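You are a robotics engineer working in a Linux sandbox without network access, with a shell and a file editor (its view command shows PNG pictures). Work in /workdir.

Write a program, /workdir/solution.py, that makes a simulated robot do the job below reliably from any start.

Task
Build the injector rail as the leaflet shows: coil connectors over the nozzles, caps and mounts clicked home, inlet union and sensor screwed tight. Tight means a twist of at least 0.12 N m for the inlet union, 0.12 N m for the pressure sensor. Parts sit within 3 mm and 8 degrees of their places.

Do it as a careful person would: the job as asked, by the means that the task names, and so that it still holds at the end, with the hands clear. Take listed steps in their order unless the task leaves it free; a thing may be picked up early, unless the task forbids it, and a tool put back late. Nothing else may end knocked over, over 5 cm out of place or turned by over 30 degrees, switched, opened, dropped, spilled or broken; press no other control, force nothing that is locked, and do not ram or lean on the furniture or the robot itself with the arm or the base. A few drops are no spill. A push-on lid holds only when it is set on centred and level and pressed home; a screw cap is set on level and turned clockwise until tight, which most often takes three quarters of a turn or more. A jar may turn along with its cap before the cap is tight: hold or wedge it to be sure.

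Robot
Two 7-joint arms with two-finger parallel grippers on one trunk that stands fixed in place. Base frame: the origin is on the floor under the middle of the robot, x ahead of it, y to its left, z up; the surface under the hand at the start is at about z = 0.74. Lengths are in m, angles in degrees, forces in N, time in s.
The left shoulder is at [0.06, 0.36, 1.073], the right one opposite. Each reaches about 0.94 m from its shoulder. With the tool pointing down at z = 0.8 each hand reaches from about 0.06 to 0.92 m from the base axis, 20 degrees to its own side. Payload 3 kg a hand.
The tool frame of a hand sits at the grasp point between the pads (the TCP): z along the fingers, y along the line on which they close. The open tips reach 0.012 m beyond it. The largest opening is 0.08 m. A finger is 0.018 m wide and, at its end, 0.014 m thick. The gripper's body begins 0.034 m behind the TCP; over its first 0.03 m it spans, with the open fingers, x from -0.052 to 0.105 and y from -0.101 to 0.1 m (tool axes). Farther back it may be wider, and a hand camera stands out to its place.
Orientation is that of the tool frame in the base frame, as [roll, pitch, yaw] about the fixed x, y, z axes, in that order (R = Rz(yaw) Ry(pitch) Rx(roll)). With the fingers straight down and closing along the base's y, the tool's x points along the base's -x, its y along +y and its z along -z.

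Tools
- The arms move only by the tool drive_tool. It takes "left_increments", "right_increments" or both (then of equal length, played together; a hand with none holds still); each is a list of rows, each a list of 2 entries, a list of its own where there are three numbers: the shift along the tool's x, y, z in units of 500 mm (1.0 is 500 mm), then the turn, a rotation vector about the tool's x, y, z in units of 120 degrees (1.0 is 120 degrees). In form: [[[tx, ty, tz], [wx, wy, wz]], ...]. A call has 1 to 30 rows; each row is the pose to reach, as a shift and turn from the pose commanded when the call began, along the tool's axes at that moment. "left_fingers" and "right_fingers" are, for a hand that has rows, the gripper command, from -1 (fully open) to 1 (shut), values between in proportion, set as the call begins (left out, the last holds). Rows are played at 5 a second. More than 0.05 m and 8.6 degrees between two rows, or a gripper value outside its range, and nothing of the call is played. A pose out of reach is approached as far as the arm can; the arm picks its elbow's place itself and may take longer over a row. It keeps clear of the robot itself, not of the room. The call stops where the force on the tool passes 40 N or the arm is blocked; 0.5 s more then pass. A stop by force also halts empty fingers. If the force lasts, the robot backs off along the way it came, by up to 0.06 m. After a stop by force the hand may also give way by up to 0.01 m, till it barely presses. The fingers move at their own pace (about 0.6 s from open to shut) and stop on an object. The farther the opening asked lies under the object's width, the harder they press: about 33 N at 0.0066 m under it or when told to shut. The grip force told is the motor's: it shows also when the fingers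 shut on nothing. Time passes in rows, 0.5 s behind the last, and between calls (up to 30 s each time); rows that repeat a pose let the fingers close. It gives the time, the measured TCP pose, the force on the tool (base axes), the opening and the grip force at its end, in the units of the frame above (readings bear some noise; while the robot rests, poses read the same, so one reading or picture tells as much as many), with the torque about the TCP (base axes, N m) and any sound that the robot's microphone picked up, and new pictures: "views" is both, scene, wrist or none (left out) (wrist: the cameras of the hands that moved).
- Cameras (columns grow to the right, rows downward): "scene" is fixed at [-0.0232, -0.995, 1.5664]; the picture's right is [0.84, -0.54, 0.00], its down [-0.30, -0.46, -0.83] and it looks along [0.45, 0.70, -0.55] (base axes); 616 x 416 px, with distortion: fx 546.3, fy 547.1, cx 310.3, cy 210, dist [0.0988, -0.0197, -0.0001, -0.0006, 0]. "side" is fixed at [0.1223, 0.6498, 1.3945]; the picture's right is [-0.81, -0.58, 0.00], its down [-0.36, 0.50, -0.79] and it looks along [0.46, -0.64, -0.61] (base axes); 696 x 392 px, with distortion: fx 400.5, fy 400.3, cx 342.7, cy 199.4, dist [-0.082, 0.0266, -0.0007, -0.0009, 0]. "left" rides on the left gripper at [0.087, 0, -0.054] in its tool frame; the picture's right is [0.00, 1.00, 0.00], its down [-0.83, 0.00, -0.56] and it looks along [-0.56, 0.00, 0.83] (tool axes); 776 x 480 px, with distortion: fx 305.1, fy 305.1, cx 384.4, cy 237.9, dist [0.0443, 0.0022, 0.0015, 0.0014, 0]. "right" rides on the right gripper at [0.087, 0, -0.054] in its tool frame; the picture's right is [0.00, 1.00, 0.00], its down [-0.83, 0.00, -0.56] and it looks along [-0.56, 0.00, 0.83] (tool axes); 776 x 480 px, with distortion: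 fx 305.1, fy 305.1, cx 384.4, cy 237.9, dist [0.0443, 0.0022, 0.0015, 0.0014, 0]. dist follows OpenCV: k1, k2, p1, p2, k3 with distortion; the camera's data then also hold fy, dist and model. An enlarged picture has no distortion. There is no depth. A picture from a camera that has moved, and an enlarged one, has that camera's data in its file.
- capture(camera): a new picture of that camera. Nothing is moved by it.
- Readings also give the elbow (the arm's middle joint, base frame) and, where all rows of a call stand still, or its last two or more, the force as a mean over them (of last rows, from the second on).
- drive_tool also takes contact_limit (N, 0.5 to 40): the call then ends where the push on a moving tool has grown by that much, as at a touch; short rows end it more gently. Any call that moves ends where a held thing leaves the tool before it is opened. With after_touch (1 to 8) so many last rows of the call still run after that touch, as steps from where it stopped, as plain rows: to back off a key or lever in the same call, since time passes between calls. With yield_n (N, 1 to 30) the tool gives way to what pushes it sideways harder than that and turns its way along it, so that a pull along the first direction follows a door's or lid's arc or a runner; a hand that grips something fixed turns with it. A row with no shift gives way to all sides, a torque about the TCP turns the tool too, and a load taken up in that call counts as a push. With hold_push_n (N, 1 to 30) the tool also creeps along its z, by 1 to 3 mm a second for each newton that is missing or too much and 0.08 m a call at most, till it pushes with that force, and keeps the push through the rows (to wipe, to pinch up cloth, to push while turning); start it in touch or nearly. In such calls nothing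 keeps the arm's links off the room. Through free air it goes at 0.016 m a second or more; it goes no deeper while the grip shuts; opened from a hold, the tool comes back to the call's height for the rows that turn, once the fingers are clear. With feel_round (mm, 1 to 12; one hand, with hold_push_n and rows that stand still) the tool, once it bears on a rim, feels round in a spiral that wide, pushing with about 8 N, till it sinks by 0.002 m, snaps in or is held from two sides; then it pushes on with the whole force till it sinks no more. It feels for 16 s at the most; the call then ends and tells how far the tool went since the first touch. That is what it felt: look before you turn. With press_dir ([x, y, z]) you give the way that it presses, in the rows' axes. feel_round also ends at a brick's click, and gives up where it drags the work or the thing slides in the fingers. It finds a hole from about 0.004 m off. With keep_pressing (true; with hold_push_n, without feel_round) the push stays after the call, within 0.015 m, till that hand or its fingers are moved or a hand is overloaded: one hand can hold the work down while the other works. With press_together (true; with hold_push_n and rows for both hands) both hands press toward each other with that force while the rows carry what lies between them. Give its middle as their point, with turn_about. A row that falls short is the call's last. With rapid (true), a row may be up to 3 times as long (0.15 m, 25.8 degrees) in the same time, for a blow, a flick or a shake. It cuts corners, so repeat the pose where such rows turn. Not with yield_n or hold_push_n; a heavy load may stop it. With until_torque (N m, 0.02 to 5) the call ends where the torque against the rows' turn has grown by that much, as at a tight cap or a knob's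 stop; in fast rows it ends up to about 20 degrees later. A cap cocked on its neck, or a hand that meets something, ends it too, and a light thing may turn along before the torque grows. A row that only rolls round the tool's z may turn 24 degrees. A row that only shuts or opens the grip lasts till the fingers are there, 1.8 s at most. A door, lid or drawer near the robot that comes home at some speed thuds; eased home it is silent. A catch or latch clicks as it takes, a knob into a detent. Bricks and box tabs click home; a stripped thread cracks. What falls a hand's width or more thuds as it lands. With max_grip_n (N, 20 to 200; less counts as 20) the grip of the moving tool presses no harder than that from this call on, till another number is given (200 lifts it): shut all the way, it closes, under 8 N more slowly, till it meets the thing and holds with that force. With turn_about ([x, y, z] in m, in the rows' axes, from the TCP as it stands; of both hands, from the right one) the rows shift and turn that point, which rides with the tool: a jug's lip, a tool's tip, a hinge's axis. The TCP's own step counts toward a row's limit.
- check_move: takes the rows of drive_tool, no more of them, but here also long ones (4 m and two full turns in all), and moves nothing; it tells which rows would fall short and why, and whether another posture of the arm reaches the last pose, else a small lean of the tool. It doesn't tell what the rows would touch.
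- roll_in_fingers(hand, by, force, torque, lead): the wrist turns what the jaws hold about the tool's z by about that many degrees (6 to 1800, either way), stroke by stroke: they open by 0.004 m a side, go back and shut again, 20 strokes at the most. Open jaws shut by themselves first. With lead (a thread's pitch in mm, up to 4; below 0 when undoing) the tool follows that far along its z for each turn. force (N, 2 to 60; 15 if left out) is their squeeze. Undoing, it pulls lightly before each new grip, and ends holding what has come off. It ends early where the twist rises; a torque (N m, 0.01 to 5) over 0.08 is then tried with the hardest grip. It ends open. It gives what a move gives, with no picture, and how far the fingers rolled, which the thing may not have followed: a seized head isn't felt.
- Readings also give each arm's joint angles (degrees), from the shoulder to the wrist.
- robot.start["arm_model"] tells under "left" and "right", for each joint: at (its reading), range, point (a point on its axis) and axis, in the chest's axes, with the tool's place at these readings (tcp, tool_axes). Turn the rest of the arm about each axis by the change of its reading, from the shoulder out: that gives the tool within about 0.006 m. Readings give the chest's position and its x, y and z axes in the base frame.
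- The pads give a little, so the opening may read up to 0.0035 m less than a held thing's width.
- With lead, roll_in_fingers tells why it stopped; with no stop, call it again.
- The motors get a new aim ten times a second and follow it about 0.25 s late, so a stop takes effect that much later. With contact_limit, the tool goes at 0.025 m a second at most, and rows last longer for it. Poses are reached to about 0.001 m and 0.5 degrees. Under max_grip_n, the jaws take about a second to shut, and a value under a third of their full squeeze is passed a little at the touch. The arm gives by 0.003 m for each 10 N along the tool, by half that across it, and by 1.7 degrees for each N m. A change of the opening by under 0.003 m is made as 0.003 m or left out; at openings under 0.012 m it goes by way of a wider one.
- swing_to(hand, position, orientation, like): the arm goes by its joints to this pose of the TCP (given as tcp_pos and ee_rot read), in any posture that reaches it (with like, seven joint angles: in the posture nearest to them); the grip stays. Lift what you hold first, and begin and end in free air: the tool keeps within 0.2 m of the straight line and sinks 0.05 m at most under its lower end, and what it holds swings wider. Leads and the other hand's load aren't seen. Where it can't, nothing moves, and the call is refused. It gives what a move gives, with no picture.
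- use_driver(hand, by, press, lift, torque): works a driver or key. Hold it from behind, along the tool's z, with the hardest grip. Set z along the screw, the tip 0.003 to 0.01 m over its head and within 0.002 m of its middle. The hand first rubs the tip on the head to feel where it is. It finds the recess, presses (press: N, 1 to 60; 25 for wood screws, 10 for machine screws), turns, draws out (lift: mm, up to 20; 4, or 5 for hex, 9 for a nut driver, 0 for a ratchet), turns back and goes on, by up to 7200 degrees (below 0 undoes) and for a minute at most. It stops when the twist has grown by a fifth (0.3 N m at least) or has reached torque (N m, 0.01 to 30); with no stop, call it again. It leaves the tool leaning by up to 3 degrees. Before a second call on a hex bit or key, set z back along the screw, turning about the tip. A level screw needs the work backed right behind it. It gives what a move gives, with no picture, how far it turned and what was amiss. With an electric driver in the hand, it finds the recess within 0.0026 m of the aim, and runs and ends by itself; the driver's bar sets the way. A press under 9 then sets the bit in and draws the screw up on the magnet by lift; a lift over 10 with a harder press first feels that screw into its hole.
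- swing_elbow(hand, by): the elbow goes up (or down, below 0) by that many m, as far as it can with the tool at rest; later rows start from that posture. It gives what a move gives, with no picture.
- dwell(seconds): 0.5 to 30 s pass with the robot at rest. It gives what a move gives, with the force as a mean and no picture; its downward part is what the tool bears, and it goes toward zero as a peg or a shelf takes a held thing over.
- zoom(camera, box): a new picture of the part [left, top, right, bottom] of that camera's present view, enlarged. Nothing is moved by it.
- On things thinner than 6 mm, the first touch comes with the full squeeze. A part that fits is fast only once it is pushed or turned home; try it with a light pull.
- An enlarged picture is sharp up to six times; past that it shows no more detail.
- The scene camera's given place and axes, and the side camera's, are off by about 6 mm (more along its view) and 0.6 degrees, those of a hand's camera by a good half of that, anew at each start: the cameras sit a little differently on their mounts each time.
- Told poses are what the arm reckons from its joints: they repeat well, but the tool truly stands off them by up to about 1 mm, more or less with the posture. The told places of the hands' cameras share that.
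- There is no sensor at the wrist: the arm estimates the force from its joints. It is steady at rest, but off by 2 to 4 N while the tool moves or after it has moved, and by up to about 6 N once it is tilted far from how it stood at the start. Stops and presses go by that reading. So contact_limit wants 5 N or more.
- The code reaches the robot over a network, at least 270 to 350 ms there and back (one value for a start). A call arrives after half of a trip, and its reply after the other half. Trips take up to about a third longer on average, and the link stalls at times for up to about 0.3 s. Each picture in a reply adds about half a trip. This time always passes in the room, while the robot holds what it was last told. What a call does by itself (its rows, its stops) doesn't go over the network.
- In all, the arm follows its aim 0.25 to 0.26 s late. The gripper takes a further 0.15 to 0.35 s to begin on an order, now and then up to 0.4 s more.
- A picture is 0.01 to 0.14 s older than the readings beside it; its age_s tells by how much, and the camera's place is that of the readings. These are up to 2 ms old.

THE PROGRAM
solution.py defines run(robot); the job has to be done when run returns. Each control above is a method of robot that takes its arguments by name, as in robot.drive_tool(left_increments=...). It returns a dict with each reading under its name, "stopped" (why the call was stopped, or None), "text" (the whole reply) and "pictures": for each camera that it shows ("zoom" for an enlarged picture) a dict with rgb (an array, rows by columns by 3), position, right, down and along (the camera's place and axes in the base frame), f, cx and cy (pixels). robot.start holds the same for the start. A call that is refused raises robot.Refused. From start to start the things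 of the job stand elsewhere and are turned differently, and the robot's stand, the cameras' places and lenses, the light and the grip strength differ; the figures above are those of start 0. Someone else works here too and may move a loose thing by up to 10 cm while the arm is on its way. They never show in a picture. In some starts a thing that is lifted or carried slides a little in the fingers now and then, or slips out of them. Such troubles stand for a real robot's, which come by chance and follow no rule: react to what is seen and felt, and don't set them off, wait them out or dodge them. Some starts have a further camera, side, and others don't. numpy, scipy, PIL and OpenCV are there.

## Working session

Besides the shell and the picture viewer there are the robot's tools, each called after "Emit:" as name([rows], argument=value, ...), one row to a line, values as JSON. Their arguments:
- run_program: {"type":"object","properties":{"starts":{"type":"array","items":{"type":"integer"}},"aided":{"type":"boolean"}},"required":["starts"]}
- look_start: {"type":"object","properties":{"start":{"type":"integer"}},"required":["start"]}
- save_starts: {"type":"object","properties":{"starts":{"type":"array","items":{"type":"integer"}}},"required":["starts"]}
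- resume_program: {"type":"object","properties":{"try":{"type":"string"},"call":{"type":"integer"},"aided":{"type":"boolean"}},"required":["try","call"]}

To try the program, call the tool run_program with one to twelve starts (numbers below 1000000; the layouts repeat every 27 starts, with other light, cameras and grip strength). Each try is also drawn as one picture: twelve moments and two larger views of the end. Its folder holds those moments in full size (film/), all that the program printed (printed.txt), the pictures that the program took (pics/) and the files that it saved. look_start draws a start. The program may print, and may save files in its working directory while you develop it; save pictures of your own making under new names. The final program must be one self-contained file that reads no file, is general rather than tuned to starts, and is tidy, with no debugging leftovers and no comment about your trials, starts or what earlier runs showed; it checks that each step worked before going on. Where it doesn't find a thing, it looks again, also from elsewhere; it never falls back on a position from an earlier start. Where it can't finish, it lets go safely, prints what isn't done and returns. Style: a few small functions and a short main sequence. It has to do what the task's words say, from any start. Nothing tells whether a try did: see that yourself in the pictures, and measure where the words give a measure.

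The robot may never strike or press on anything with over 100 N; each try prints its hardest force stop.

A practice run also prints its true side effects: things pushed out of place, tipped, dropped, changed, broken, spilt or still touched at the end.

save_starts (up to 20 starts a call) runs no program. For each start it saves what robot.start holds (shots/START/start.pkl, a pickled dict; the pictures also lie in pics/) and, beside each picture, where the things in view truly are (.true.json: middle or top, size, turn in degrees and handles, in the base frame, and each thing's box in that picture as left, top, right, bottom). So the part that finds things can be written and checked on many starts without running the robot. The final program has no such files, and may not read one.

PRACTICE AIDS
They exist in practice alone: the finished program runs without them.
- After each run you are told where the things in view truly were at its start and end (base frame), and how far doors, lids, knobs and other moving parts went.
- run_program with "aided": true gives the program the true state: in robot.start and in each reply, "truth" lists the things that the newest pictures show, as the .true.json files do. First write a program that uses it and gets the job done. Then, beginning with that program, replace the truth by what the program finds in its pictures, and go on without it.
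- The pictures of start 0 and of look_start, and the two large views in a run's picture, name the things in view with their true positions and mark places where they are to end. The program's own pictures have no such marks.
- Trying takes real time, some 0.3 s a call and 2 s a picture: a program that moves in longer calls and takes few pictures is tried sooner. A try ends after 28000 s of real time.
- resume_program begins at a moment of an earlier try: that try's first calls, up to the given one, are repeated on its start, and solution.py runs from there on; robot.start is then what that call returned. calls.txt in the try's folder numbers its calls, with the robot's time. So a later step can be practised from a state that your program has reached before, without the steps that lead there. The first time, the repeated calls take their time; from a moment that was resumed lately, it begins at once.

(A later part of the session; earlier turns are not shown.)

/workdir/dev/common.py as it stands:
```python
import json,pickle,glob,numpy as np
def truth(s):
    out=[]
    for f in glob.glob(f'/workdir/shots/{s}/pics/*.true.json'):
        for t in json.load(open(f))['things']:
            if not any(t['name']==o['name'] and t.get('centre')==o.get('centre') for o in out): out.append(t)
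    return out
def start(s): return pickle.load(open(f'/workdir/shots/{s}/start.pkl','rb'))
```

View /workdir/dev/m0.png

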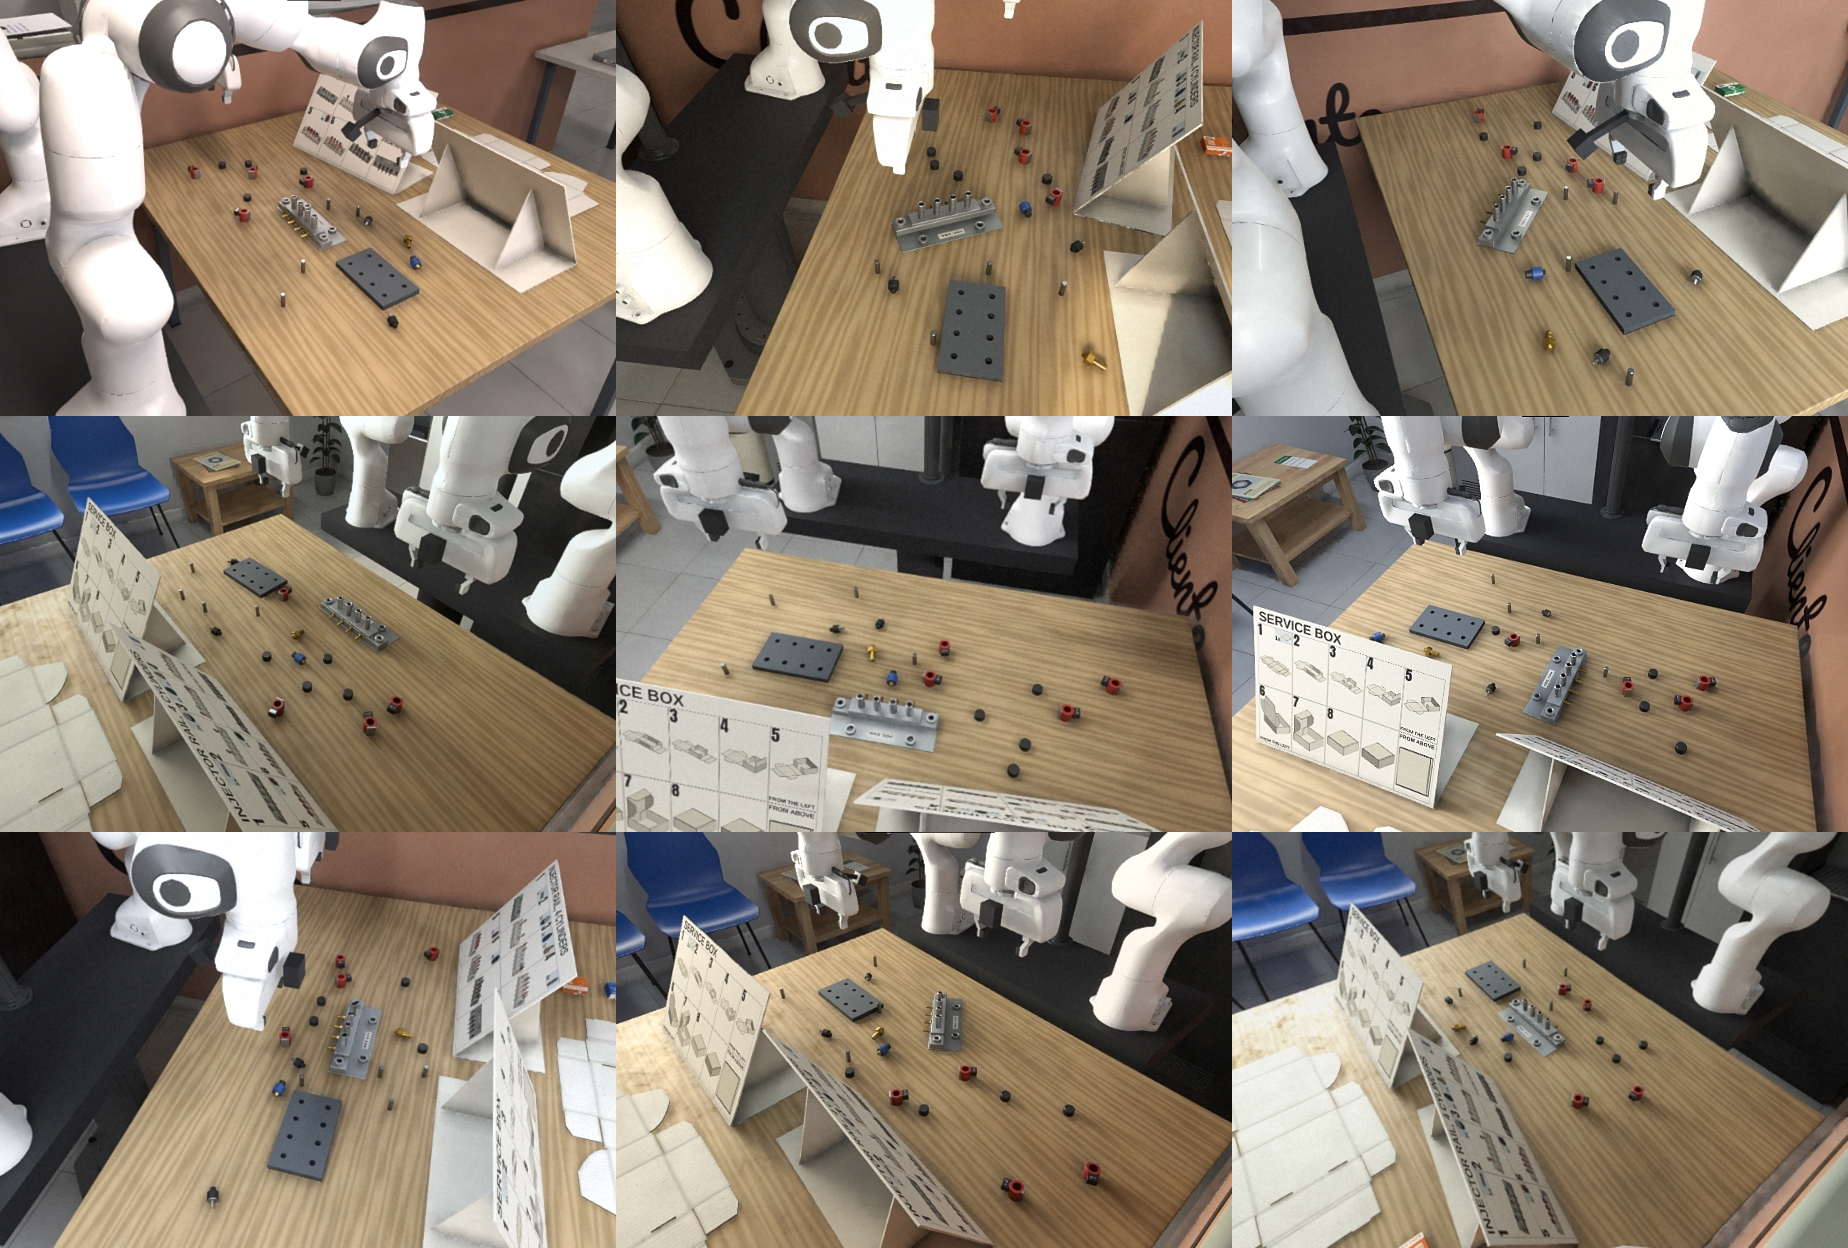

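```bash
cd /workdir; cat > dev/lib0.py <<'E'
import numpy as np, cv2, pickle, time
from scipy.spatial.transform import Rotation as Rot

def down(yaw=0.0, pitch=0.0):
    """fingers down; yaw turns about base z; pitch>0 swings the fingers forward"""
    return Rot.from_euler('z',yaw,degrees=True).as_matrix() @ Rot.from_euler('y',-pitch,degrees=True).as_matrix() @ np.diag([-1.,1,-1])
class B:
    def __init__(s,robot):
        s.r=robot; s.last=robot.start; s.n=0
    def pose(s,h):
        return np.array(s.last[h+'_tcp_pos']), Rot.from_euler('xyz',s.last[h+'_ee_rot'],degrees=True).as_matrix()
    def move(s,h,p,R=None,fingers=None,step=0.045,astep=8.0,hold=0,**kw):
        p0,R0=s.pose(h)
        if R is None: R=R0
        d=R0.T@(np.array(p)-p0); w=Rot.from_matrix(R0.T@R).as_rotvec(degrees=True)
        n=int(max(1,np.ceil(np.linalg.norm(d)/step),np.ceil(np.linalg.norm(w)/astep)))
        rows=[[list(d*k/n/0.5),list(w*k/n/120)] for k in range(1,n+1)]
        rows+= [rows[-1]]*hold
        a={h+'_increments':rows}
        if fingers is not None: a[h+'_fingers']=fingers
        o=s.r.drive_tool(**a,**kw); s.last={**s.last,**o}
        return o
    def save(s,name,pic):
        cv2.imwrite(name+'.png',pic['rgb'][...,::-1]); pickle.dump(pic,open(name+'.pkl','wb'))
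E
cat dev/lib0.py > solution.py; cat >> solution.py <<'E'
def run(robot):
    b=B(robot)
    print([a for a in dir(robot)])
    o=b.move('left',[0.62,0.13,1.0],down(8,28),views='wrist'); print(o['text']); print(list(o))
    b.save('leaf',o['pictures']['left'])
    o=robot.zoom(camera='left',box=[190,60,590,360]); print(o['text']); print({k:(v if k!='rgb' else v.shape) for k,v in o['pictures']['zoom'].items()})
    b.save('leafz',o['pictures']['zoom'])
    o=b.move('left',[0.5,0.25,1.05],down(0,0))
    o=b.move('right',[0.62,-0.02,0.93],down(0,-20),views='wrist'); print(o['text'])
    b.save('rail',o['pictures']['right'])
E
```

```text
(no output)
```

Emit:
run_program(starts=[0], aided=true)

```text
start 0: the program ran to its end; ended at 7 s after 4 calls; force stops 0; side effects: none; picture: runs/003_start0/film.png
truly, at the start (base frame, m): rail body middle [0.608, -0.02, 0.771], turned -92.0 degrees; plunger middle [0.4, -0.248, 0.757], turned 163.0 degrees; injector coil middle [0.708, 0.144, 0.754], turned -87.0 degrees; plunger middle [0.694, 0.011, 0.757], turned 56.0 degrees; injector coil middle [0.604, 0.277, 0.754], turned 137.0 degrees; plunger middle [0.496, -0.176, 0.757], turned -101.0 degrees; injector coil middle [0.474, 0.093, 0.754], turned -145.0 degrees; plunger middle [0.742, -0.058, 0.757], turned 126.0 degrees; injector coil middle [0.455, 0.368, 0.754], turned -171.0 degrees; rubber mount middle [0.566, -0.413, 0.75], turned -110.0 degrees; rubber mount middle [0.742, -0.102, 0.75], turned 34.0 degrees; inlet union middle [0.774, -0.223, 0.749], turned -34.0 degrees; pressure sensor middle [0.731, -0.298, 0.751], turned 66.0 degrees; coil cap middle [0.621, 0.341, 0.748], turned 110.0 degrees; coil cap middle [0.529, 0.17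, 0.748], turned -32.0 degrees; coil cap middle [0.548, 0.374, 0.748], turned -34.0 degrees
truly, at the end (base frame, m): rail body middle [0.608, -0.02, 0.771], turned -92.0 degrees; plunger middle [0.4, -0.248, 0.757], turned 163.0 degrees; injector coil middle [0.708, 0.144, 0.754], turned -87.0 degrees; plunger middle [0.694, 0.011, 0.757], turned 56.0 degrees; injector coil middle [0.604, 0.277, 0.754], turned 137.0 degrees; plunger middle [0.496, -0.176, 0.757], turned -101.0 degrees; injector coil middle [0.474, 0.093, 0.754], turned -145.0 degrees; plunger middle [0.742, -0.058, 0.757], turned 126.0 degrees; injector coil middle [0.455, 0.368, 0.754], turned -171.0 degrees; rubber mount middle [0.566, -0.413, 0.75], turned -110.0 degrees; rubber mount middle [0.742, -0.102, 0.75], turned 34.0 degrees; inlet union middle [0.774, -0.223, 0.749], turned -34.0 degrees; pressure sensor middle [0.731, -0.298, 0.751], turned 66.0 degrees; coil cap middle [0.621, 0.341, 0.748], turned 110.0 degrees; coil cap middle [0.529, 0.17, 0.748], turned -32.0 degrees; coil cap middle [0.548, 0.374, 0.748], turned -34.0 degrees
 '__init_subclass__', '__le__', '__lt__', '__module__', '__ne__', '__new__', '__reduce__', '__reduce_ex__', '__repr__', '__setattr__', '__sizeof__', '__static_attributes__', '__str__', '__subclasshook__', '__weakref__', '_answer', '_n', 'start']
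clock: 1.6
left_tcp_pos: [0.619, 0.1297, 1.0]
left_ee_rot: [179.7, 27.8, -172.1]
left_contact_force: [0.3, -0.9, 1.2]
left_moment: [-0.21, 0.14, 0.3]
left_opening: 0.0799
left_finger_force: 0.1
left_joint angles: [9.9, 7.3, 13.0, 127.7, -38.1, 25.7, 62.3]
left_elbow: [0.1751, 0.321, 1.3761]
right_tcp_pos: [0.6364, -0.2654, 1.0583]
right_ee_rot: [180.0, 0.0, 180.0]
right_contact_force: [-0.4, -0.6, -0.2]
right_moment: [0.11, -0.03, 0.08]
right_opening: 0.0799
right_finger_force: 0.1
right_joint angles: [5.1, 6.9, 4.4, 111.8, -0.6, 61.4, 9.7]
right_elbow: [0.178, -0.343, 1.3769]
left joints allow a turn about the tool's z of: [270.0, -60.0]
chest position: [-0.0004, -0.0001, 1.0728]
chest axes: [[1.0, 0.0, 0.0003], [0.0, 1.0, -0.0001], [-0.0003, 0.0001, 1.0]]
['stopped', 'text', 'clock', 'left_tcp_pos', 'left_ee_rot', 'left_contact_force', 'left_moment', 'left_opening', 'left_finger_force', 'left_joint angles', 'left_elbow', 'right_tcp_pos', 'right_ee_rot', 'right_contact_force', 'right_moment', 'right_opening', 'right_finger_force', 'right_joint angles', 'right_elbow', "left joints allow a turn about the tool's z of", 'chest position', 'chest axes', 'truth', 'pictures']
1.62 times; it has an f, cx and cy of its own
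{'position': array([0.5189, 0.1171, 1.0059]), 'right': array([-0.1374,  0.9905,  0.0024]), 'down': array([0.4652, 0.0625, 0.883 ]), 'along': array([ 0.8744,  0.1225, -0.4694]), 'f': 494.5, 'cx': 380.2, 'cy': 284.6, 'age_s': 0.093, 'rgb': (481, 776, 3)}
clock: 6.5
left_tcp_pos: [0.5007, 0.2508, 1.0496]
left_ee_rot: [-179.7, 0.5, 179.8]
left_contact_force: [2.6, -2.4, -0.4]
left_moment: [0.17, 0.0, 0.12]
left_opening: 0.0799
left_finger_force: 0.1
left_joint angles: [5.7, -15.0, 7.9, 138.5, 2.6, 55.8, 11.7]
left_elbow: [0.0559, 0.349, 1.3991]
right_tcp_pos: [0.619, -0.0191, 0.9302]
right_ee_rot: [179.9, -20.0, -179.9]
right_contact_force: [-1.9, -1.3, 0.0]
right_moment: [0.14, -0.07, 0.03]
right_opening: 0.0799
right_finger_force: 0.1
right_joint angles: [19.3, 38.3, 12.2, 82.4, 2.4, 77.3, 29.2]
right_elbow: [0.2989, -0.2581, 1.2709]
right joints allow a turn about the tool's z of: [100.0, -260.0]
chest position: [-0.0, -0.0001, 1.0728]
chest axes: [[1.0, 0.0002, 0.0], [-0.0002, 1.0, 0.0], [0.0, 0.0, 1.0]]
```

```bash
cd /workdir; ls -R runs/003_start0; cat runs/003_start0/calls.txt
```

```text
runs/003_start0:
calls.txt
film
film.png
leaf.pkl
leaf.png
leafz.pkl
leafz.png
pics
printed.txt
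rail.pkl
rail.png
solution.py

runs/003_start0/film:
00_0s.png
01_0s.png
02_0s.png
03_7s.png
04_7s.png
05_7s.png
06_7s.png
07_7s.png
08_7s.png
09_7s.png
10_7s.png
11_7s.png

runs/003_start0/pics:
000_left.json
000_left.png
000_right.json
000_right.png
000_scene.json
000_scene.png
000_side.json
000_side.png
001_left.json
001_left.png
002_zoom.json
002_zoom.png
004_right.json
004_right.png
1 1.6 s drive_tool
2 2.2 s zoom
3 4.1 s drive_tool
4 6.5 s drive_tool
```

View /workdir/runs/003_start0/leafz.png

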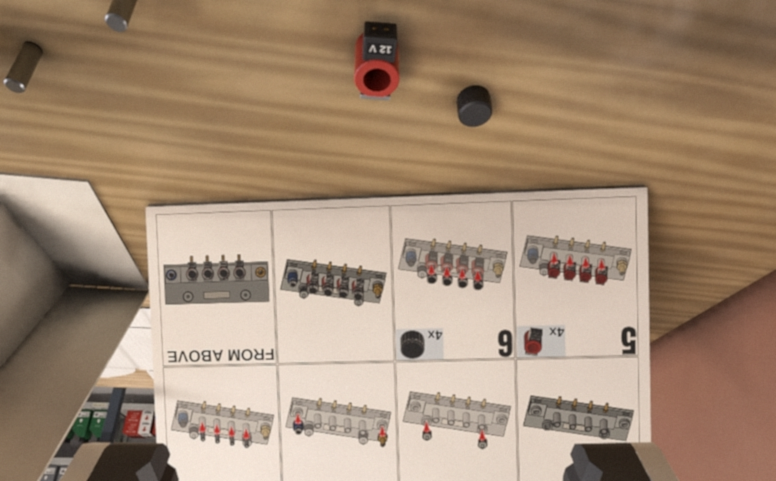

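View /workdir/runs/003_start0/rail.png

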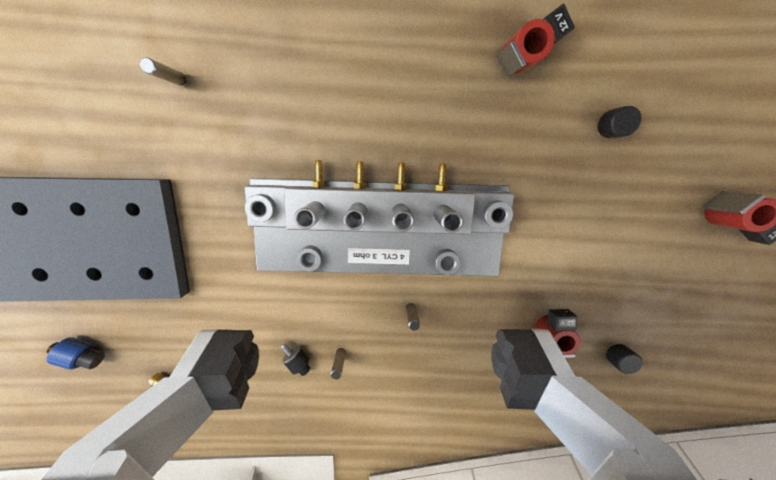

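View /workdir/runs/003_start0/film.png

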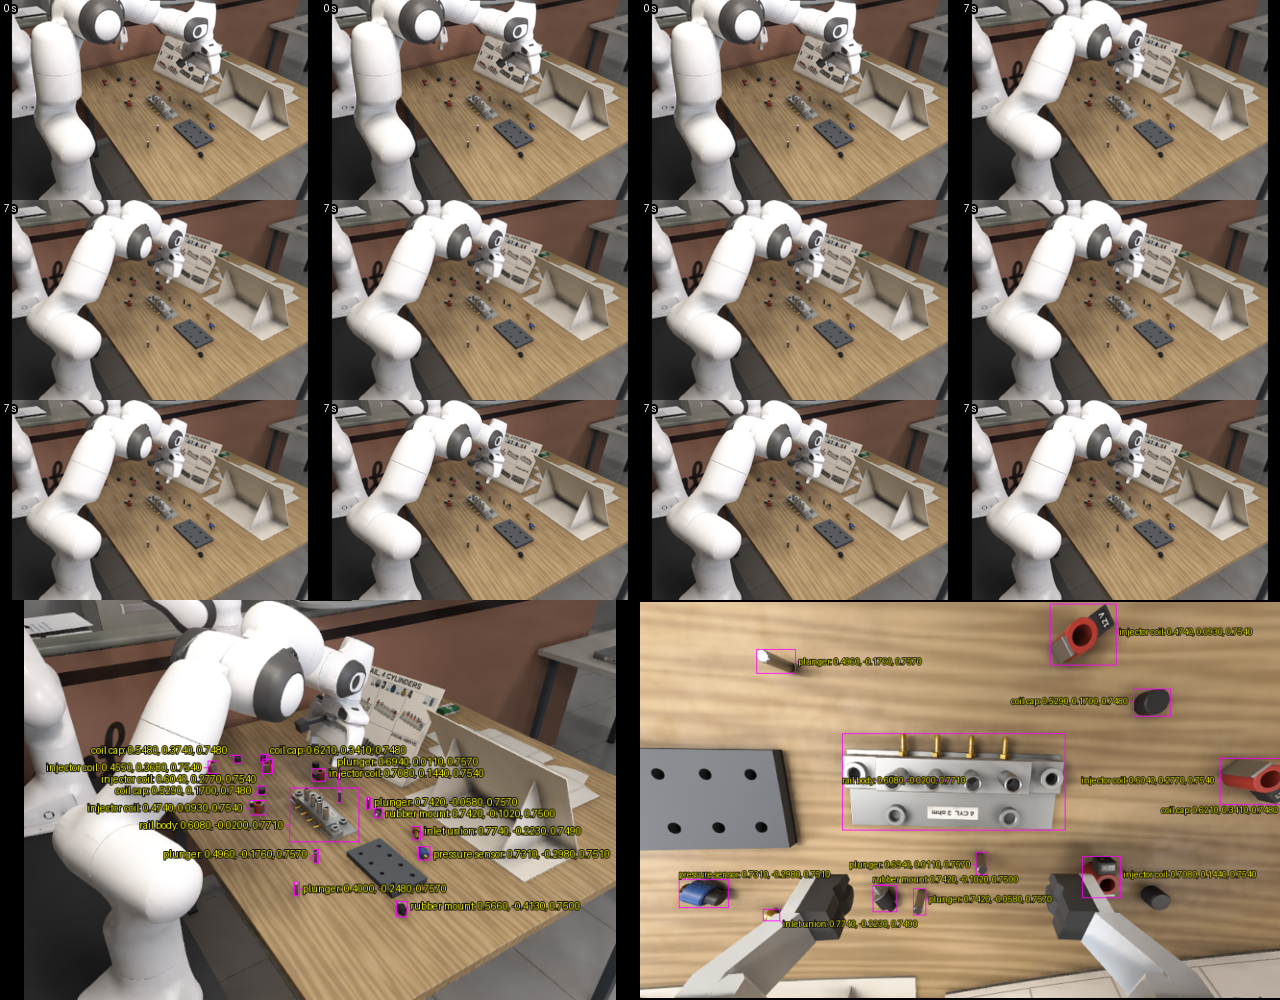

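```bash
cd /workdir; cat >> dev/lib0.py <<'E'
def proj(pic,P):
    P=np.atleast_2d(P)-pic['position']
    q=np.stack([P@pic['right'],P@pic['down'],P@pic['along']],-1)
    K=np.array([[pic['f'],0,pic['cx']],[0,pic.get('fy',pic['f']),pic['cy']],[0,0,1]])
    return cv2.projectPoints(q,np.zeros(3),np.zeros(3),K,np.array(pic.get('dist',np.zeros(5)),float))[0][:,0]
def zoom_at(robot,cam,pic,P,k=6):
    u,v=proj(pic,P)[0]; H,W=pic['rgb'].shape[:2]
    w,h=W/k/2,H/k/2
    u=np.clip(u,w,W-w);v=np.clip(v,h,H-h)
    return robot.zoom(camera=cam,box=[int(round(x)) for x in (u-w,v-h,u+w,v+h)])['pictures']['zoom']
E
cat dev/lib0.py > solution.py; cat >> solution.py <<'E'
def run(robot):
    b=B(robot)
    o=b.move('left',[0.66,0.13,1.03],down(10,38),views='wrist')
    b.save('leaf',o['pictures']['left'])
    for i,(x,y) in enumerate([(0,0),(1,0),(0,1),(1,1)]):
        o=robot.zoom(camera='left',box=[220+x*165,130+y*105,220+x*165+185,130+y*105+115])
        p=o['pictures']['zoom']; p['rgb']=p['rgb'][::-1,::-1]
        b.save('leafz%d'%i,p)
    o=b.move('left',[0.45,0.18,0.9],down(0,0),views='wrist')
    pic=o['pictures']['left']; b.save('l0',pic)
    for n,P in [('coil',[0.474,0.093,0.754]),('cap',[0.529,0.17,0.748]),('coil2',[0.604,0.277,0.754])]:
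        b.save(n,zoom_at(robot,'left',pic,P))
    b.save('railside',zoom_at(robot,'left',pic,[0.608,-0.02,0.77],2.5))
    o=b.move('left',[0.45,0.3,1.05],down(0,0))
    o=b.move('right',[0.72,-0.2,0.93],down(0,0),views='wrist')
    pic=o['pictures']['right']; b.save('r0',pic)
    for n,P in [('mount',[0.742,-0.102,0.75]),('union',[0.774,-0.223,0.749]),('sensor',[0.731,-0.298,0.751]),('plunger',[0.742,-0.058,0.757])]:
        b.save(n,zoom_at(robot,'right',pic,P))
    o=b.move('right',[0.56,-0.35,0.9],down(0,0),views='wrist')
    pic=o['pictures']['right']; b.save('r1',pic)
    for n,P in [('mount2',[0.566,-0.413,0.75]),('sensor2',[0.731,-0.298,0.751])]:
        b.save(n,zoom_at(robot,'right',pic,P))
E
```

```text
(no output)
```

Emit:
run_program(starts=[0], aided=true)

```text
start 0: the program ran to its end; ended at 20 s after 19 calls; force stops 0; side effects: none; picture: runs/004_start0/film.png
truly, at the start (base frame, m): rail body middle [0.608, -0.02, 0.771], turned -92.0 degrees; plunger middle [0.4, -0.248, 0.757], turned 163.0 degrees; injector coil middle [0.708, 0.144, 0.754], turned -87.0 degrees; plunger middle [0.694, 0.011, 0.757], turned 56.0 degrees; injector coil middle [0.604, 0.277, 0.754], turned 137.0 degrees; plunger middle [0.496, -0.176, 0.757], turned -101.0 degrees; injector coil middle [0.474, 0.093, 0.754], turned -145.0 degrees; plunger middle [0.742, -0.058, 0.757], turned 126.0 degrees; injector coil middle [0.455, 0.368, 0.754], turned -171.0 degrees; rubber mount middle [0.566, -0.413, 0.75], turned -110.0 degrees; rubber mount middle [0.742, -0.102, 0.75], turned 34.0 degrees; inlet union middle [0.774, -0.223, 0.749], turned -34.0 degrees; pressure sensor middle [0.731, -0.298, 0.751], turned 66.0 degrees; coil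 cap middle [0.621, 0.341, 0.748], turned 110.0 degrees; coil cap middle [0.529, 0.17, 0.748], turned -32.0 degrees; coil cap middle [0.548, 0.374, 0.748], turned -34.0 degrees
truly, at the end (base frame, m): rail body middle [0.608, -0.02, 0.771], turned -92.0 degrees; plunger middle [0.4, -0.248, 0.757], turned 163.0 degrees; injector coil middle [0.708, 0.144, 0.754], turned -87.0 degrees; plunger middle [0.694, 0.011, 0.757], turned 56.0 degrees; injector coil middle [0.604, 0.277, 0.754], turned 137.0 degrees; plunger middle [0.496, -0.176, 0.757], turned -101.0 degrees; injector coil middle [0.474, 0.093, 0.754], turned -145.0 degrees; plunger middle [0.742, -0.058, 0.757], turned 126.0 degrees; injector coil middle [0.455, 0.368, 0.754], turned -171.0 degrees; rubber mount middle [0.566, -0.413, 0.75], turned -110.0 degrees; rubber mount middle [0.742, -0.102, 0.75], turned 34.0 degrees; inlet union middle [0.774, -0.223, 0.749], turned -34.0 degrees; pressure sensor middle [0.731, -0.298, 0.751], turned 66.0 degrees; coil cap middle [0.621, 0.341, 0.748], turned 110.0 degrees; coil cap middle [0.529, 0.17, 0.748], turned -32.0 degrees; coil cap middle [0.548, 0.374, 0.748], turned -34.0 degrees
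```

```bash
cd /workdir; cat > dev/mont.py <<'E'
import sys,cv2,numpy as np
def mont(files,out,cols=2,w=776,h=480):
    ims=[cv2.resize(cv2.imread(f) if isinstance(f,str) else f,(w,h),interpolation=cv2.INTER_AREA) for f in files]
    while len(ims)%cols: ims.append(ims[0]*0)
    cv2.imwrite(out,np.vstack([np.hstack(ims[i:i+cols]) for i in range(0,len(ims),cols)]))
if __name__=='__main__':
    c=int(sys.argv[1]); w=int(sys.argv[2])
    mont(sys.argv[3:],'/workdir/dev/m.png',c,w,int(w*480/776))
E
cd runs/004_start0; python3 ../../dev/mont.py 2 776 leafz3.png leafz2.png leafz1.png leafz0.png; cp ../../dev/m.png ../../dev/m1.png;  python3 ../../dev/mont.py 3 600 coil.png coil2.png cap.png mount.png mount2.png union.png sensor.png sensor2.png plunger.png railside.png
```

```text
(no output)
```

View /workdir/dev/m1.png

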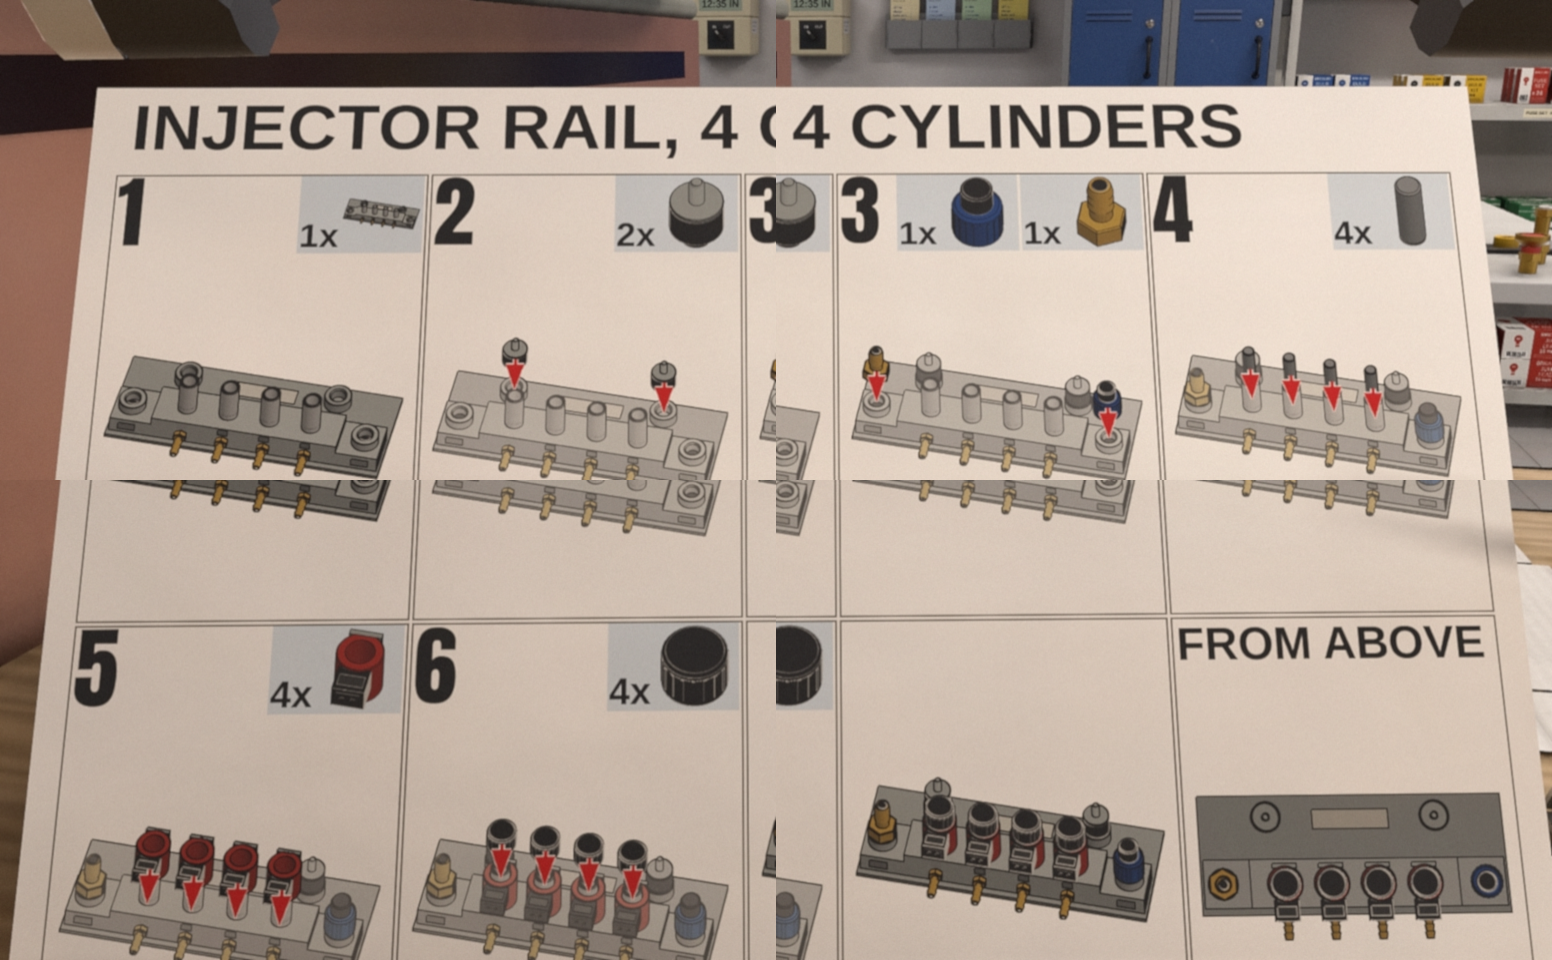

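View /workdir/dev/m.png

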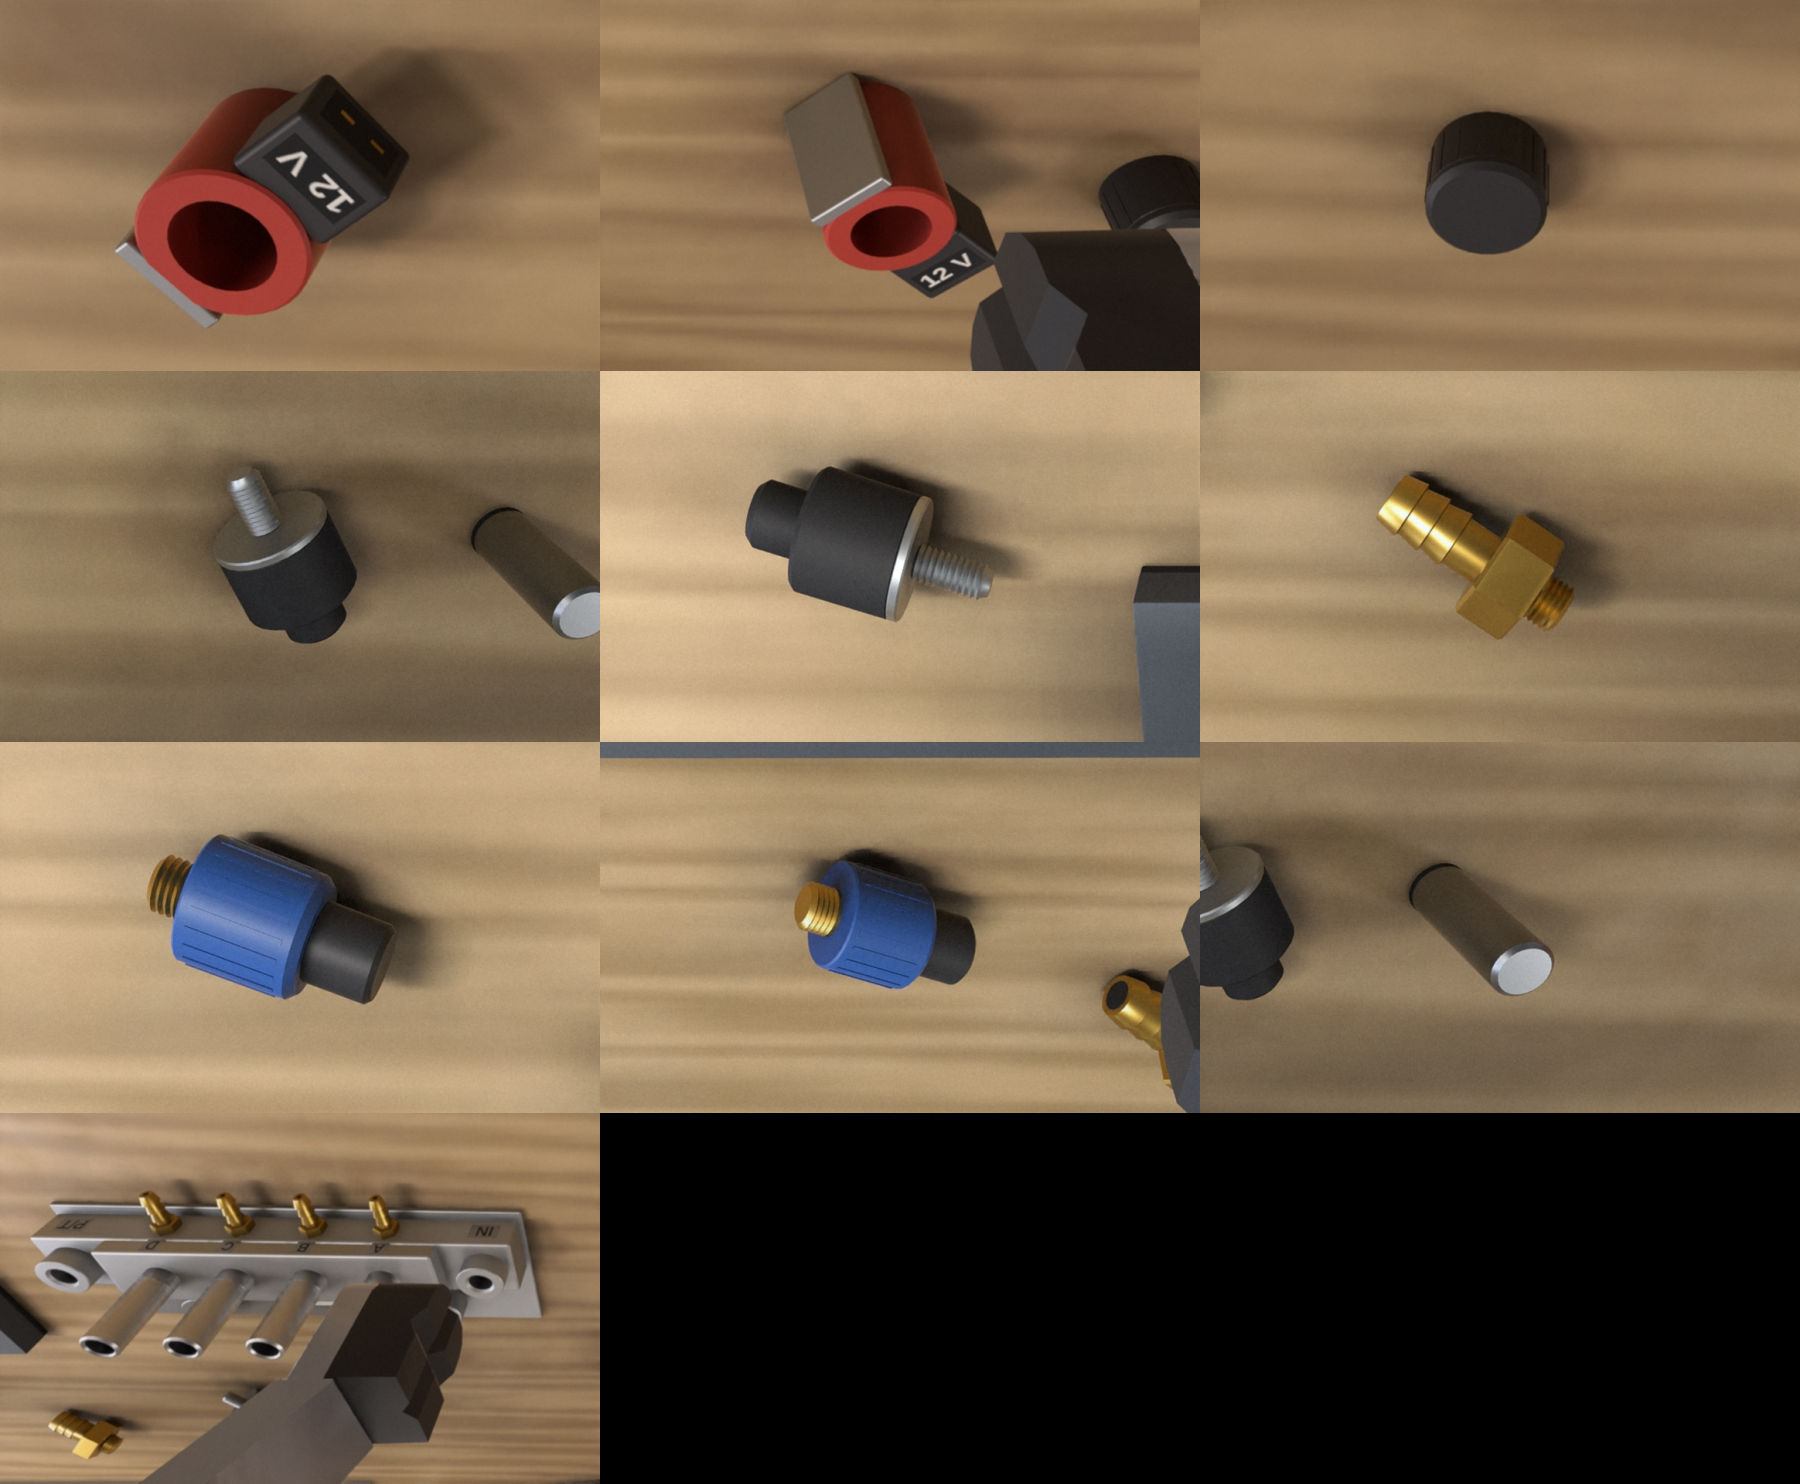

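```bash
cd /workdir; python3 - <<'E'
import sys; sys.path.insert(0,'dev')
from common import *
import collections, cv2
D=collections.defaultdict(list)
for s in range(27):
  for t in truth(s): D[t['name']].append(t)
for k,v in D.items():
  c=np.array([t['centre'] for t in v])
  print(k,c.min(0),c.max(0),collections.Counter(t['tilt'] for t in v),collections.Counter(tuple(t['size']) for t in v), set(k for t in v for k in t))
# nearest neighbours
for s in range(27):
  T=truth(s); r=[t for t in T if t['name']=='rail body'][0]; P=[t for t in T if t is not r]
  c=np.array([t['centre'][:2] for t in P]); d=np.linalg.norm(c[:,None]-c[None],axis=-1)+np.eye(len(c))
  i,j=np.unravel_index(d.argmin(),d.shape)
  a=np.radians(r['yaw']); q=(c-r['centre'][:2])@np.array([[np.cos(a),-np.sin(a)],[np.sin(a),np.cos(a)]])
  e=np.linalg.norm(np.maximum(abs(q)-[.112,.05],0),axis=1)
  print(s,'nn %.3f'%d.min(),P[i]['name'],P[j]['name'],'| rail %.3f'%e.min(),P[e.argmin()]['name'])
ims=[]
col={'plunger':(120,120,120),'injector coil':(0,0,220),'rubber mount':(0,140,0),'inlet union':(0,190,230),'pressure sensor':(220,60,0),'coil cap':(0,0,0),'rail body':(150,150,150)}
for s in range(27):
  im=np.full((240,380,3),255,np.uint8); cv2.rectangle(im,(0,0),(379,239),(0,0,0))
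  f=lambda p:(int(190-p[1]*380),int(240-(p[0]-.28)*380))
  for t in truth(s):
    c=np.array(t['centre'][:2]); a=np.radians(t['yaw']); ex=np.array([np.cos(a),np.sin(a)]); ey=np.array([-ex[1],ex[0]])
    if t['name']=='rail body':
      cv2.polylines(im,[np.array([f(c+ex*x*.112+ey*y*.05) for x,y in[(1,1),(1,-1),(-1,-1),(-1,1)]])],True,(0,0,0)); cv2.line(im,f(c),f(c-ey*.05),(0,0,0))
    else:
      cv2.circle(im,f(c),4,col[t['name']],-1)
      if t['tilt']>45 or 'inj' in t['name']: cv2.line(im,f(c),f(c-ey*.04),col[t['name']],2)
  cv2.putText(im,str(s),(4,16),0,.5,(0,0,0)); ims.append(im)
while len(ims)<30: ims.append(ims[0]*0)
cv2.imwrite('dev/m.png',np.vstack([np.hstack(ims[i:i+5]) for i in range(0,30,5)]))
E
```

```text
rail body [ 0.438 -0.141  0.771] [0.793 0.143 0.771] Counter({0: 27}) Counter({(0.224, 0.101, 0.063): 27}) {'name', 'size', 'centre', 'foot_top_z', 'tilt', 'yaw', 'box'}
plunger [ 0.359 -0.495  0.757] [0.871 0.231 0.757] Counter({0: 108}) Counter({(0.01, 0.01, 0.034): 108}) {'name', 'size', 'centre', 'foot_top_z', 'tilt', 'yaw', 'box'}
injector coil [ 0.419 -0.178  0.754] [0.866 0.581 0.754] Counter({0: 108}) Counter({(0.026, 0.04, 0.028): 108}) {'name', 'size', 'centre', 'foot_top_z', 'tilt', 'yaw', 'box'}
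rubber mount [ 0.343 -0.413  0.75 ] [0.815 0.137 0.75 ] Counter({90: 54}) Counter({(0.02, 0.02, 0.037): 54}) {'name', 'size', 'centre', 'foot_top_z', 'tilt', 'yaw', 'box'}
inlet union [ 0.401 -0.471  0.749] [0.821 0.16  0.749] Counter({101: 27}) Counter({(0.023, 0.02, 0.04): 27}) {'name', 'size', 'centre', 'foot_top_z', 'tilt', 'yaw', 'box'}
pressure sensor [ 0.367 -0.434  0.751] [0.771 0.114 0.751] Counter({90: 27}) Counter({(0.023, 0.023, 0.039): 27}) {'name', 'size', 'centre', 'foot_top_z', 'tilt', 'yaw', 'box'}
coil cap [ 0.367 -0.155  0.748] [0.845 0.684 0.748] Counter({0: 81}) Counter({(0.022, 0.022, 0.016): 81}) {'name', 'size', 'centre', 'foot_top_z', 'tilt', 'yaw', 'box'}
0 nn 0.044 plunger rubber mount | rail 0.035 plunger
1 nn 0.048 plunger rubber mount | rail 0.061 pressure sensor
2 nn 0.057 plunger rubber mount | rail 0.046 plunger
3 nn 0.068 pressure sensor coil cap | rail 0.096 coil cap
4 nn 0.062 coil cap coil cap | rail 0.051 pressure sensor
5 nn 0.061 injector coil coil cap | rail 0.043 plunger
6 nn 0.050 plunger pressure sensor | rail 0.030 plunger
7 nn 0.048 plunger coil cap | rail 0.089 injector coil
8 nn 0.044 plunger rubber mount | rail 0.038 plunger
9 nn 0.059 plunger rubber mount | rail 0.042 plunger
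10 nn 0.062 plunger plunger | rail 0.064 rubber mount
11 nn 0.057 plunger rubber mount | rail 0.057 injector coil
12 nn 0.045 plunger rubber mount | rail 0.060 plunger
13 nn 0.039 plunger plunger | rail 0.034 coil cap
14 nn 0.063 inlet union coil cap | rail 0.050 coil cap
15 nn 0.068 injector coil inlet union | rail 0.059 plunger
16 nn 0.042 plunger coil cap | rail 0.024 plunger
17 nn 0.030 plunger plunger | rail 0.084 injector coil
18 nn 0.073 injector coil coil cap | rail 0.051 plunger
19 nn 0.030 plunger plunger | rail 0.073 plunger
20 nn 0.053 plunger injector coil | rail 0.066 rubber mount
21 nn 0.059 plunger plunger | rail 0.065 rubber mount
22 nn 0.053 coil cap coil cap | rail 0.047 coil cap
23 nn 0.071 plunger pressure sensor | rail 0.068 injector coil
24 nn 0.055 plunger inlet union | rail 0.036 rubber mount
25 nn 0.062 injector coil coil cap | rail 0.042 plunger
26 nn 0.039 plunger coil cap | rail 0.045 plunger
```

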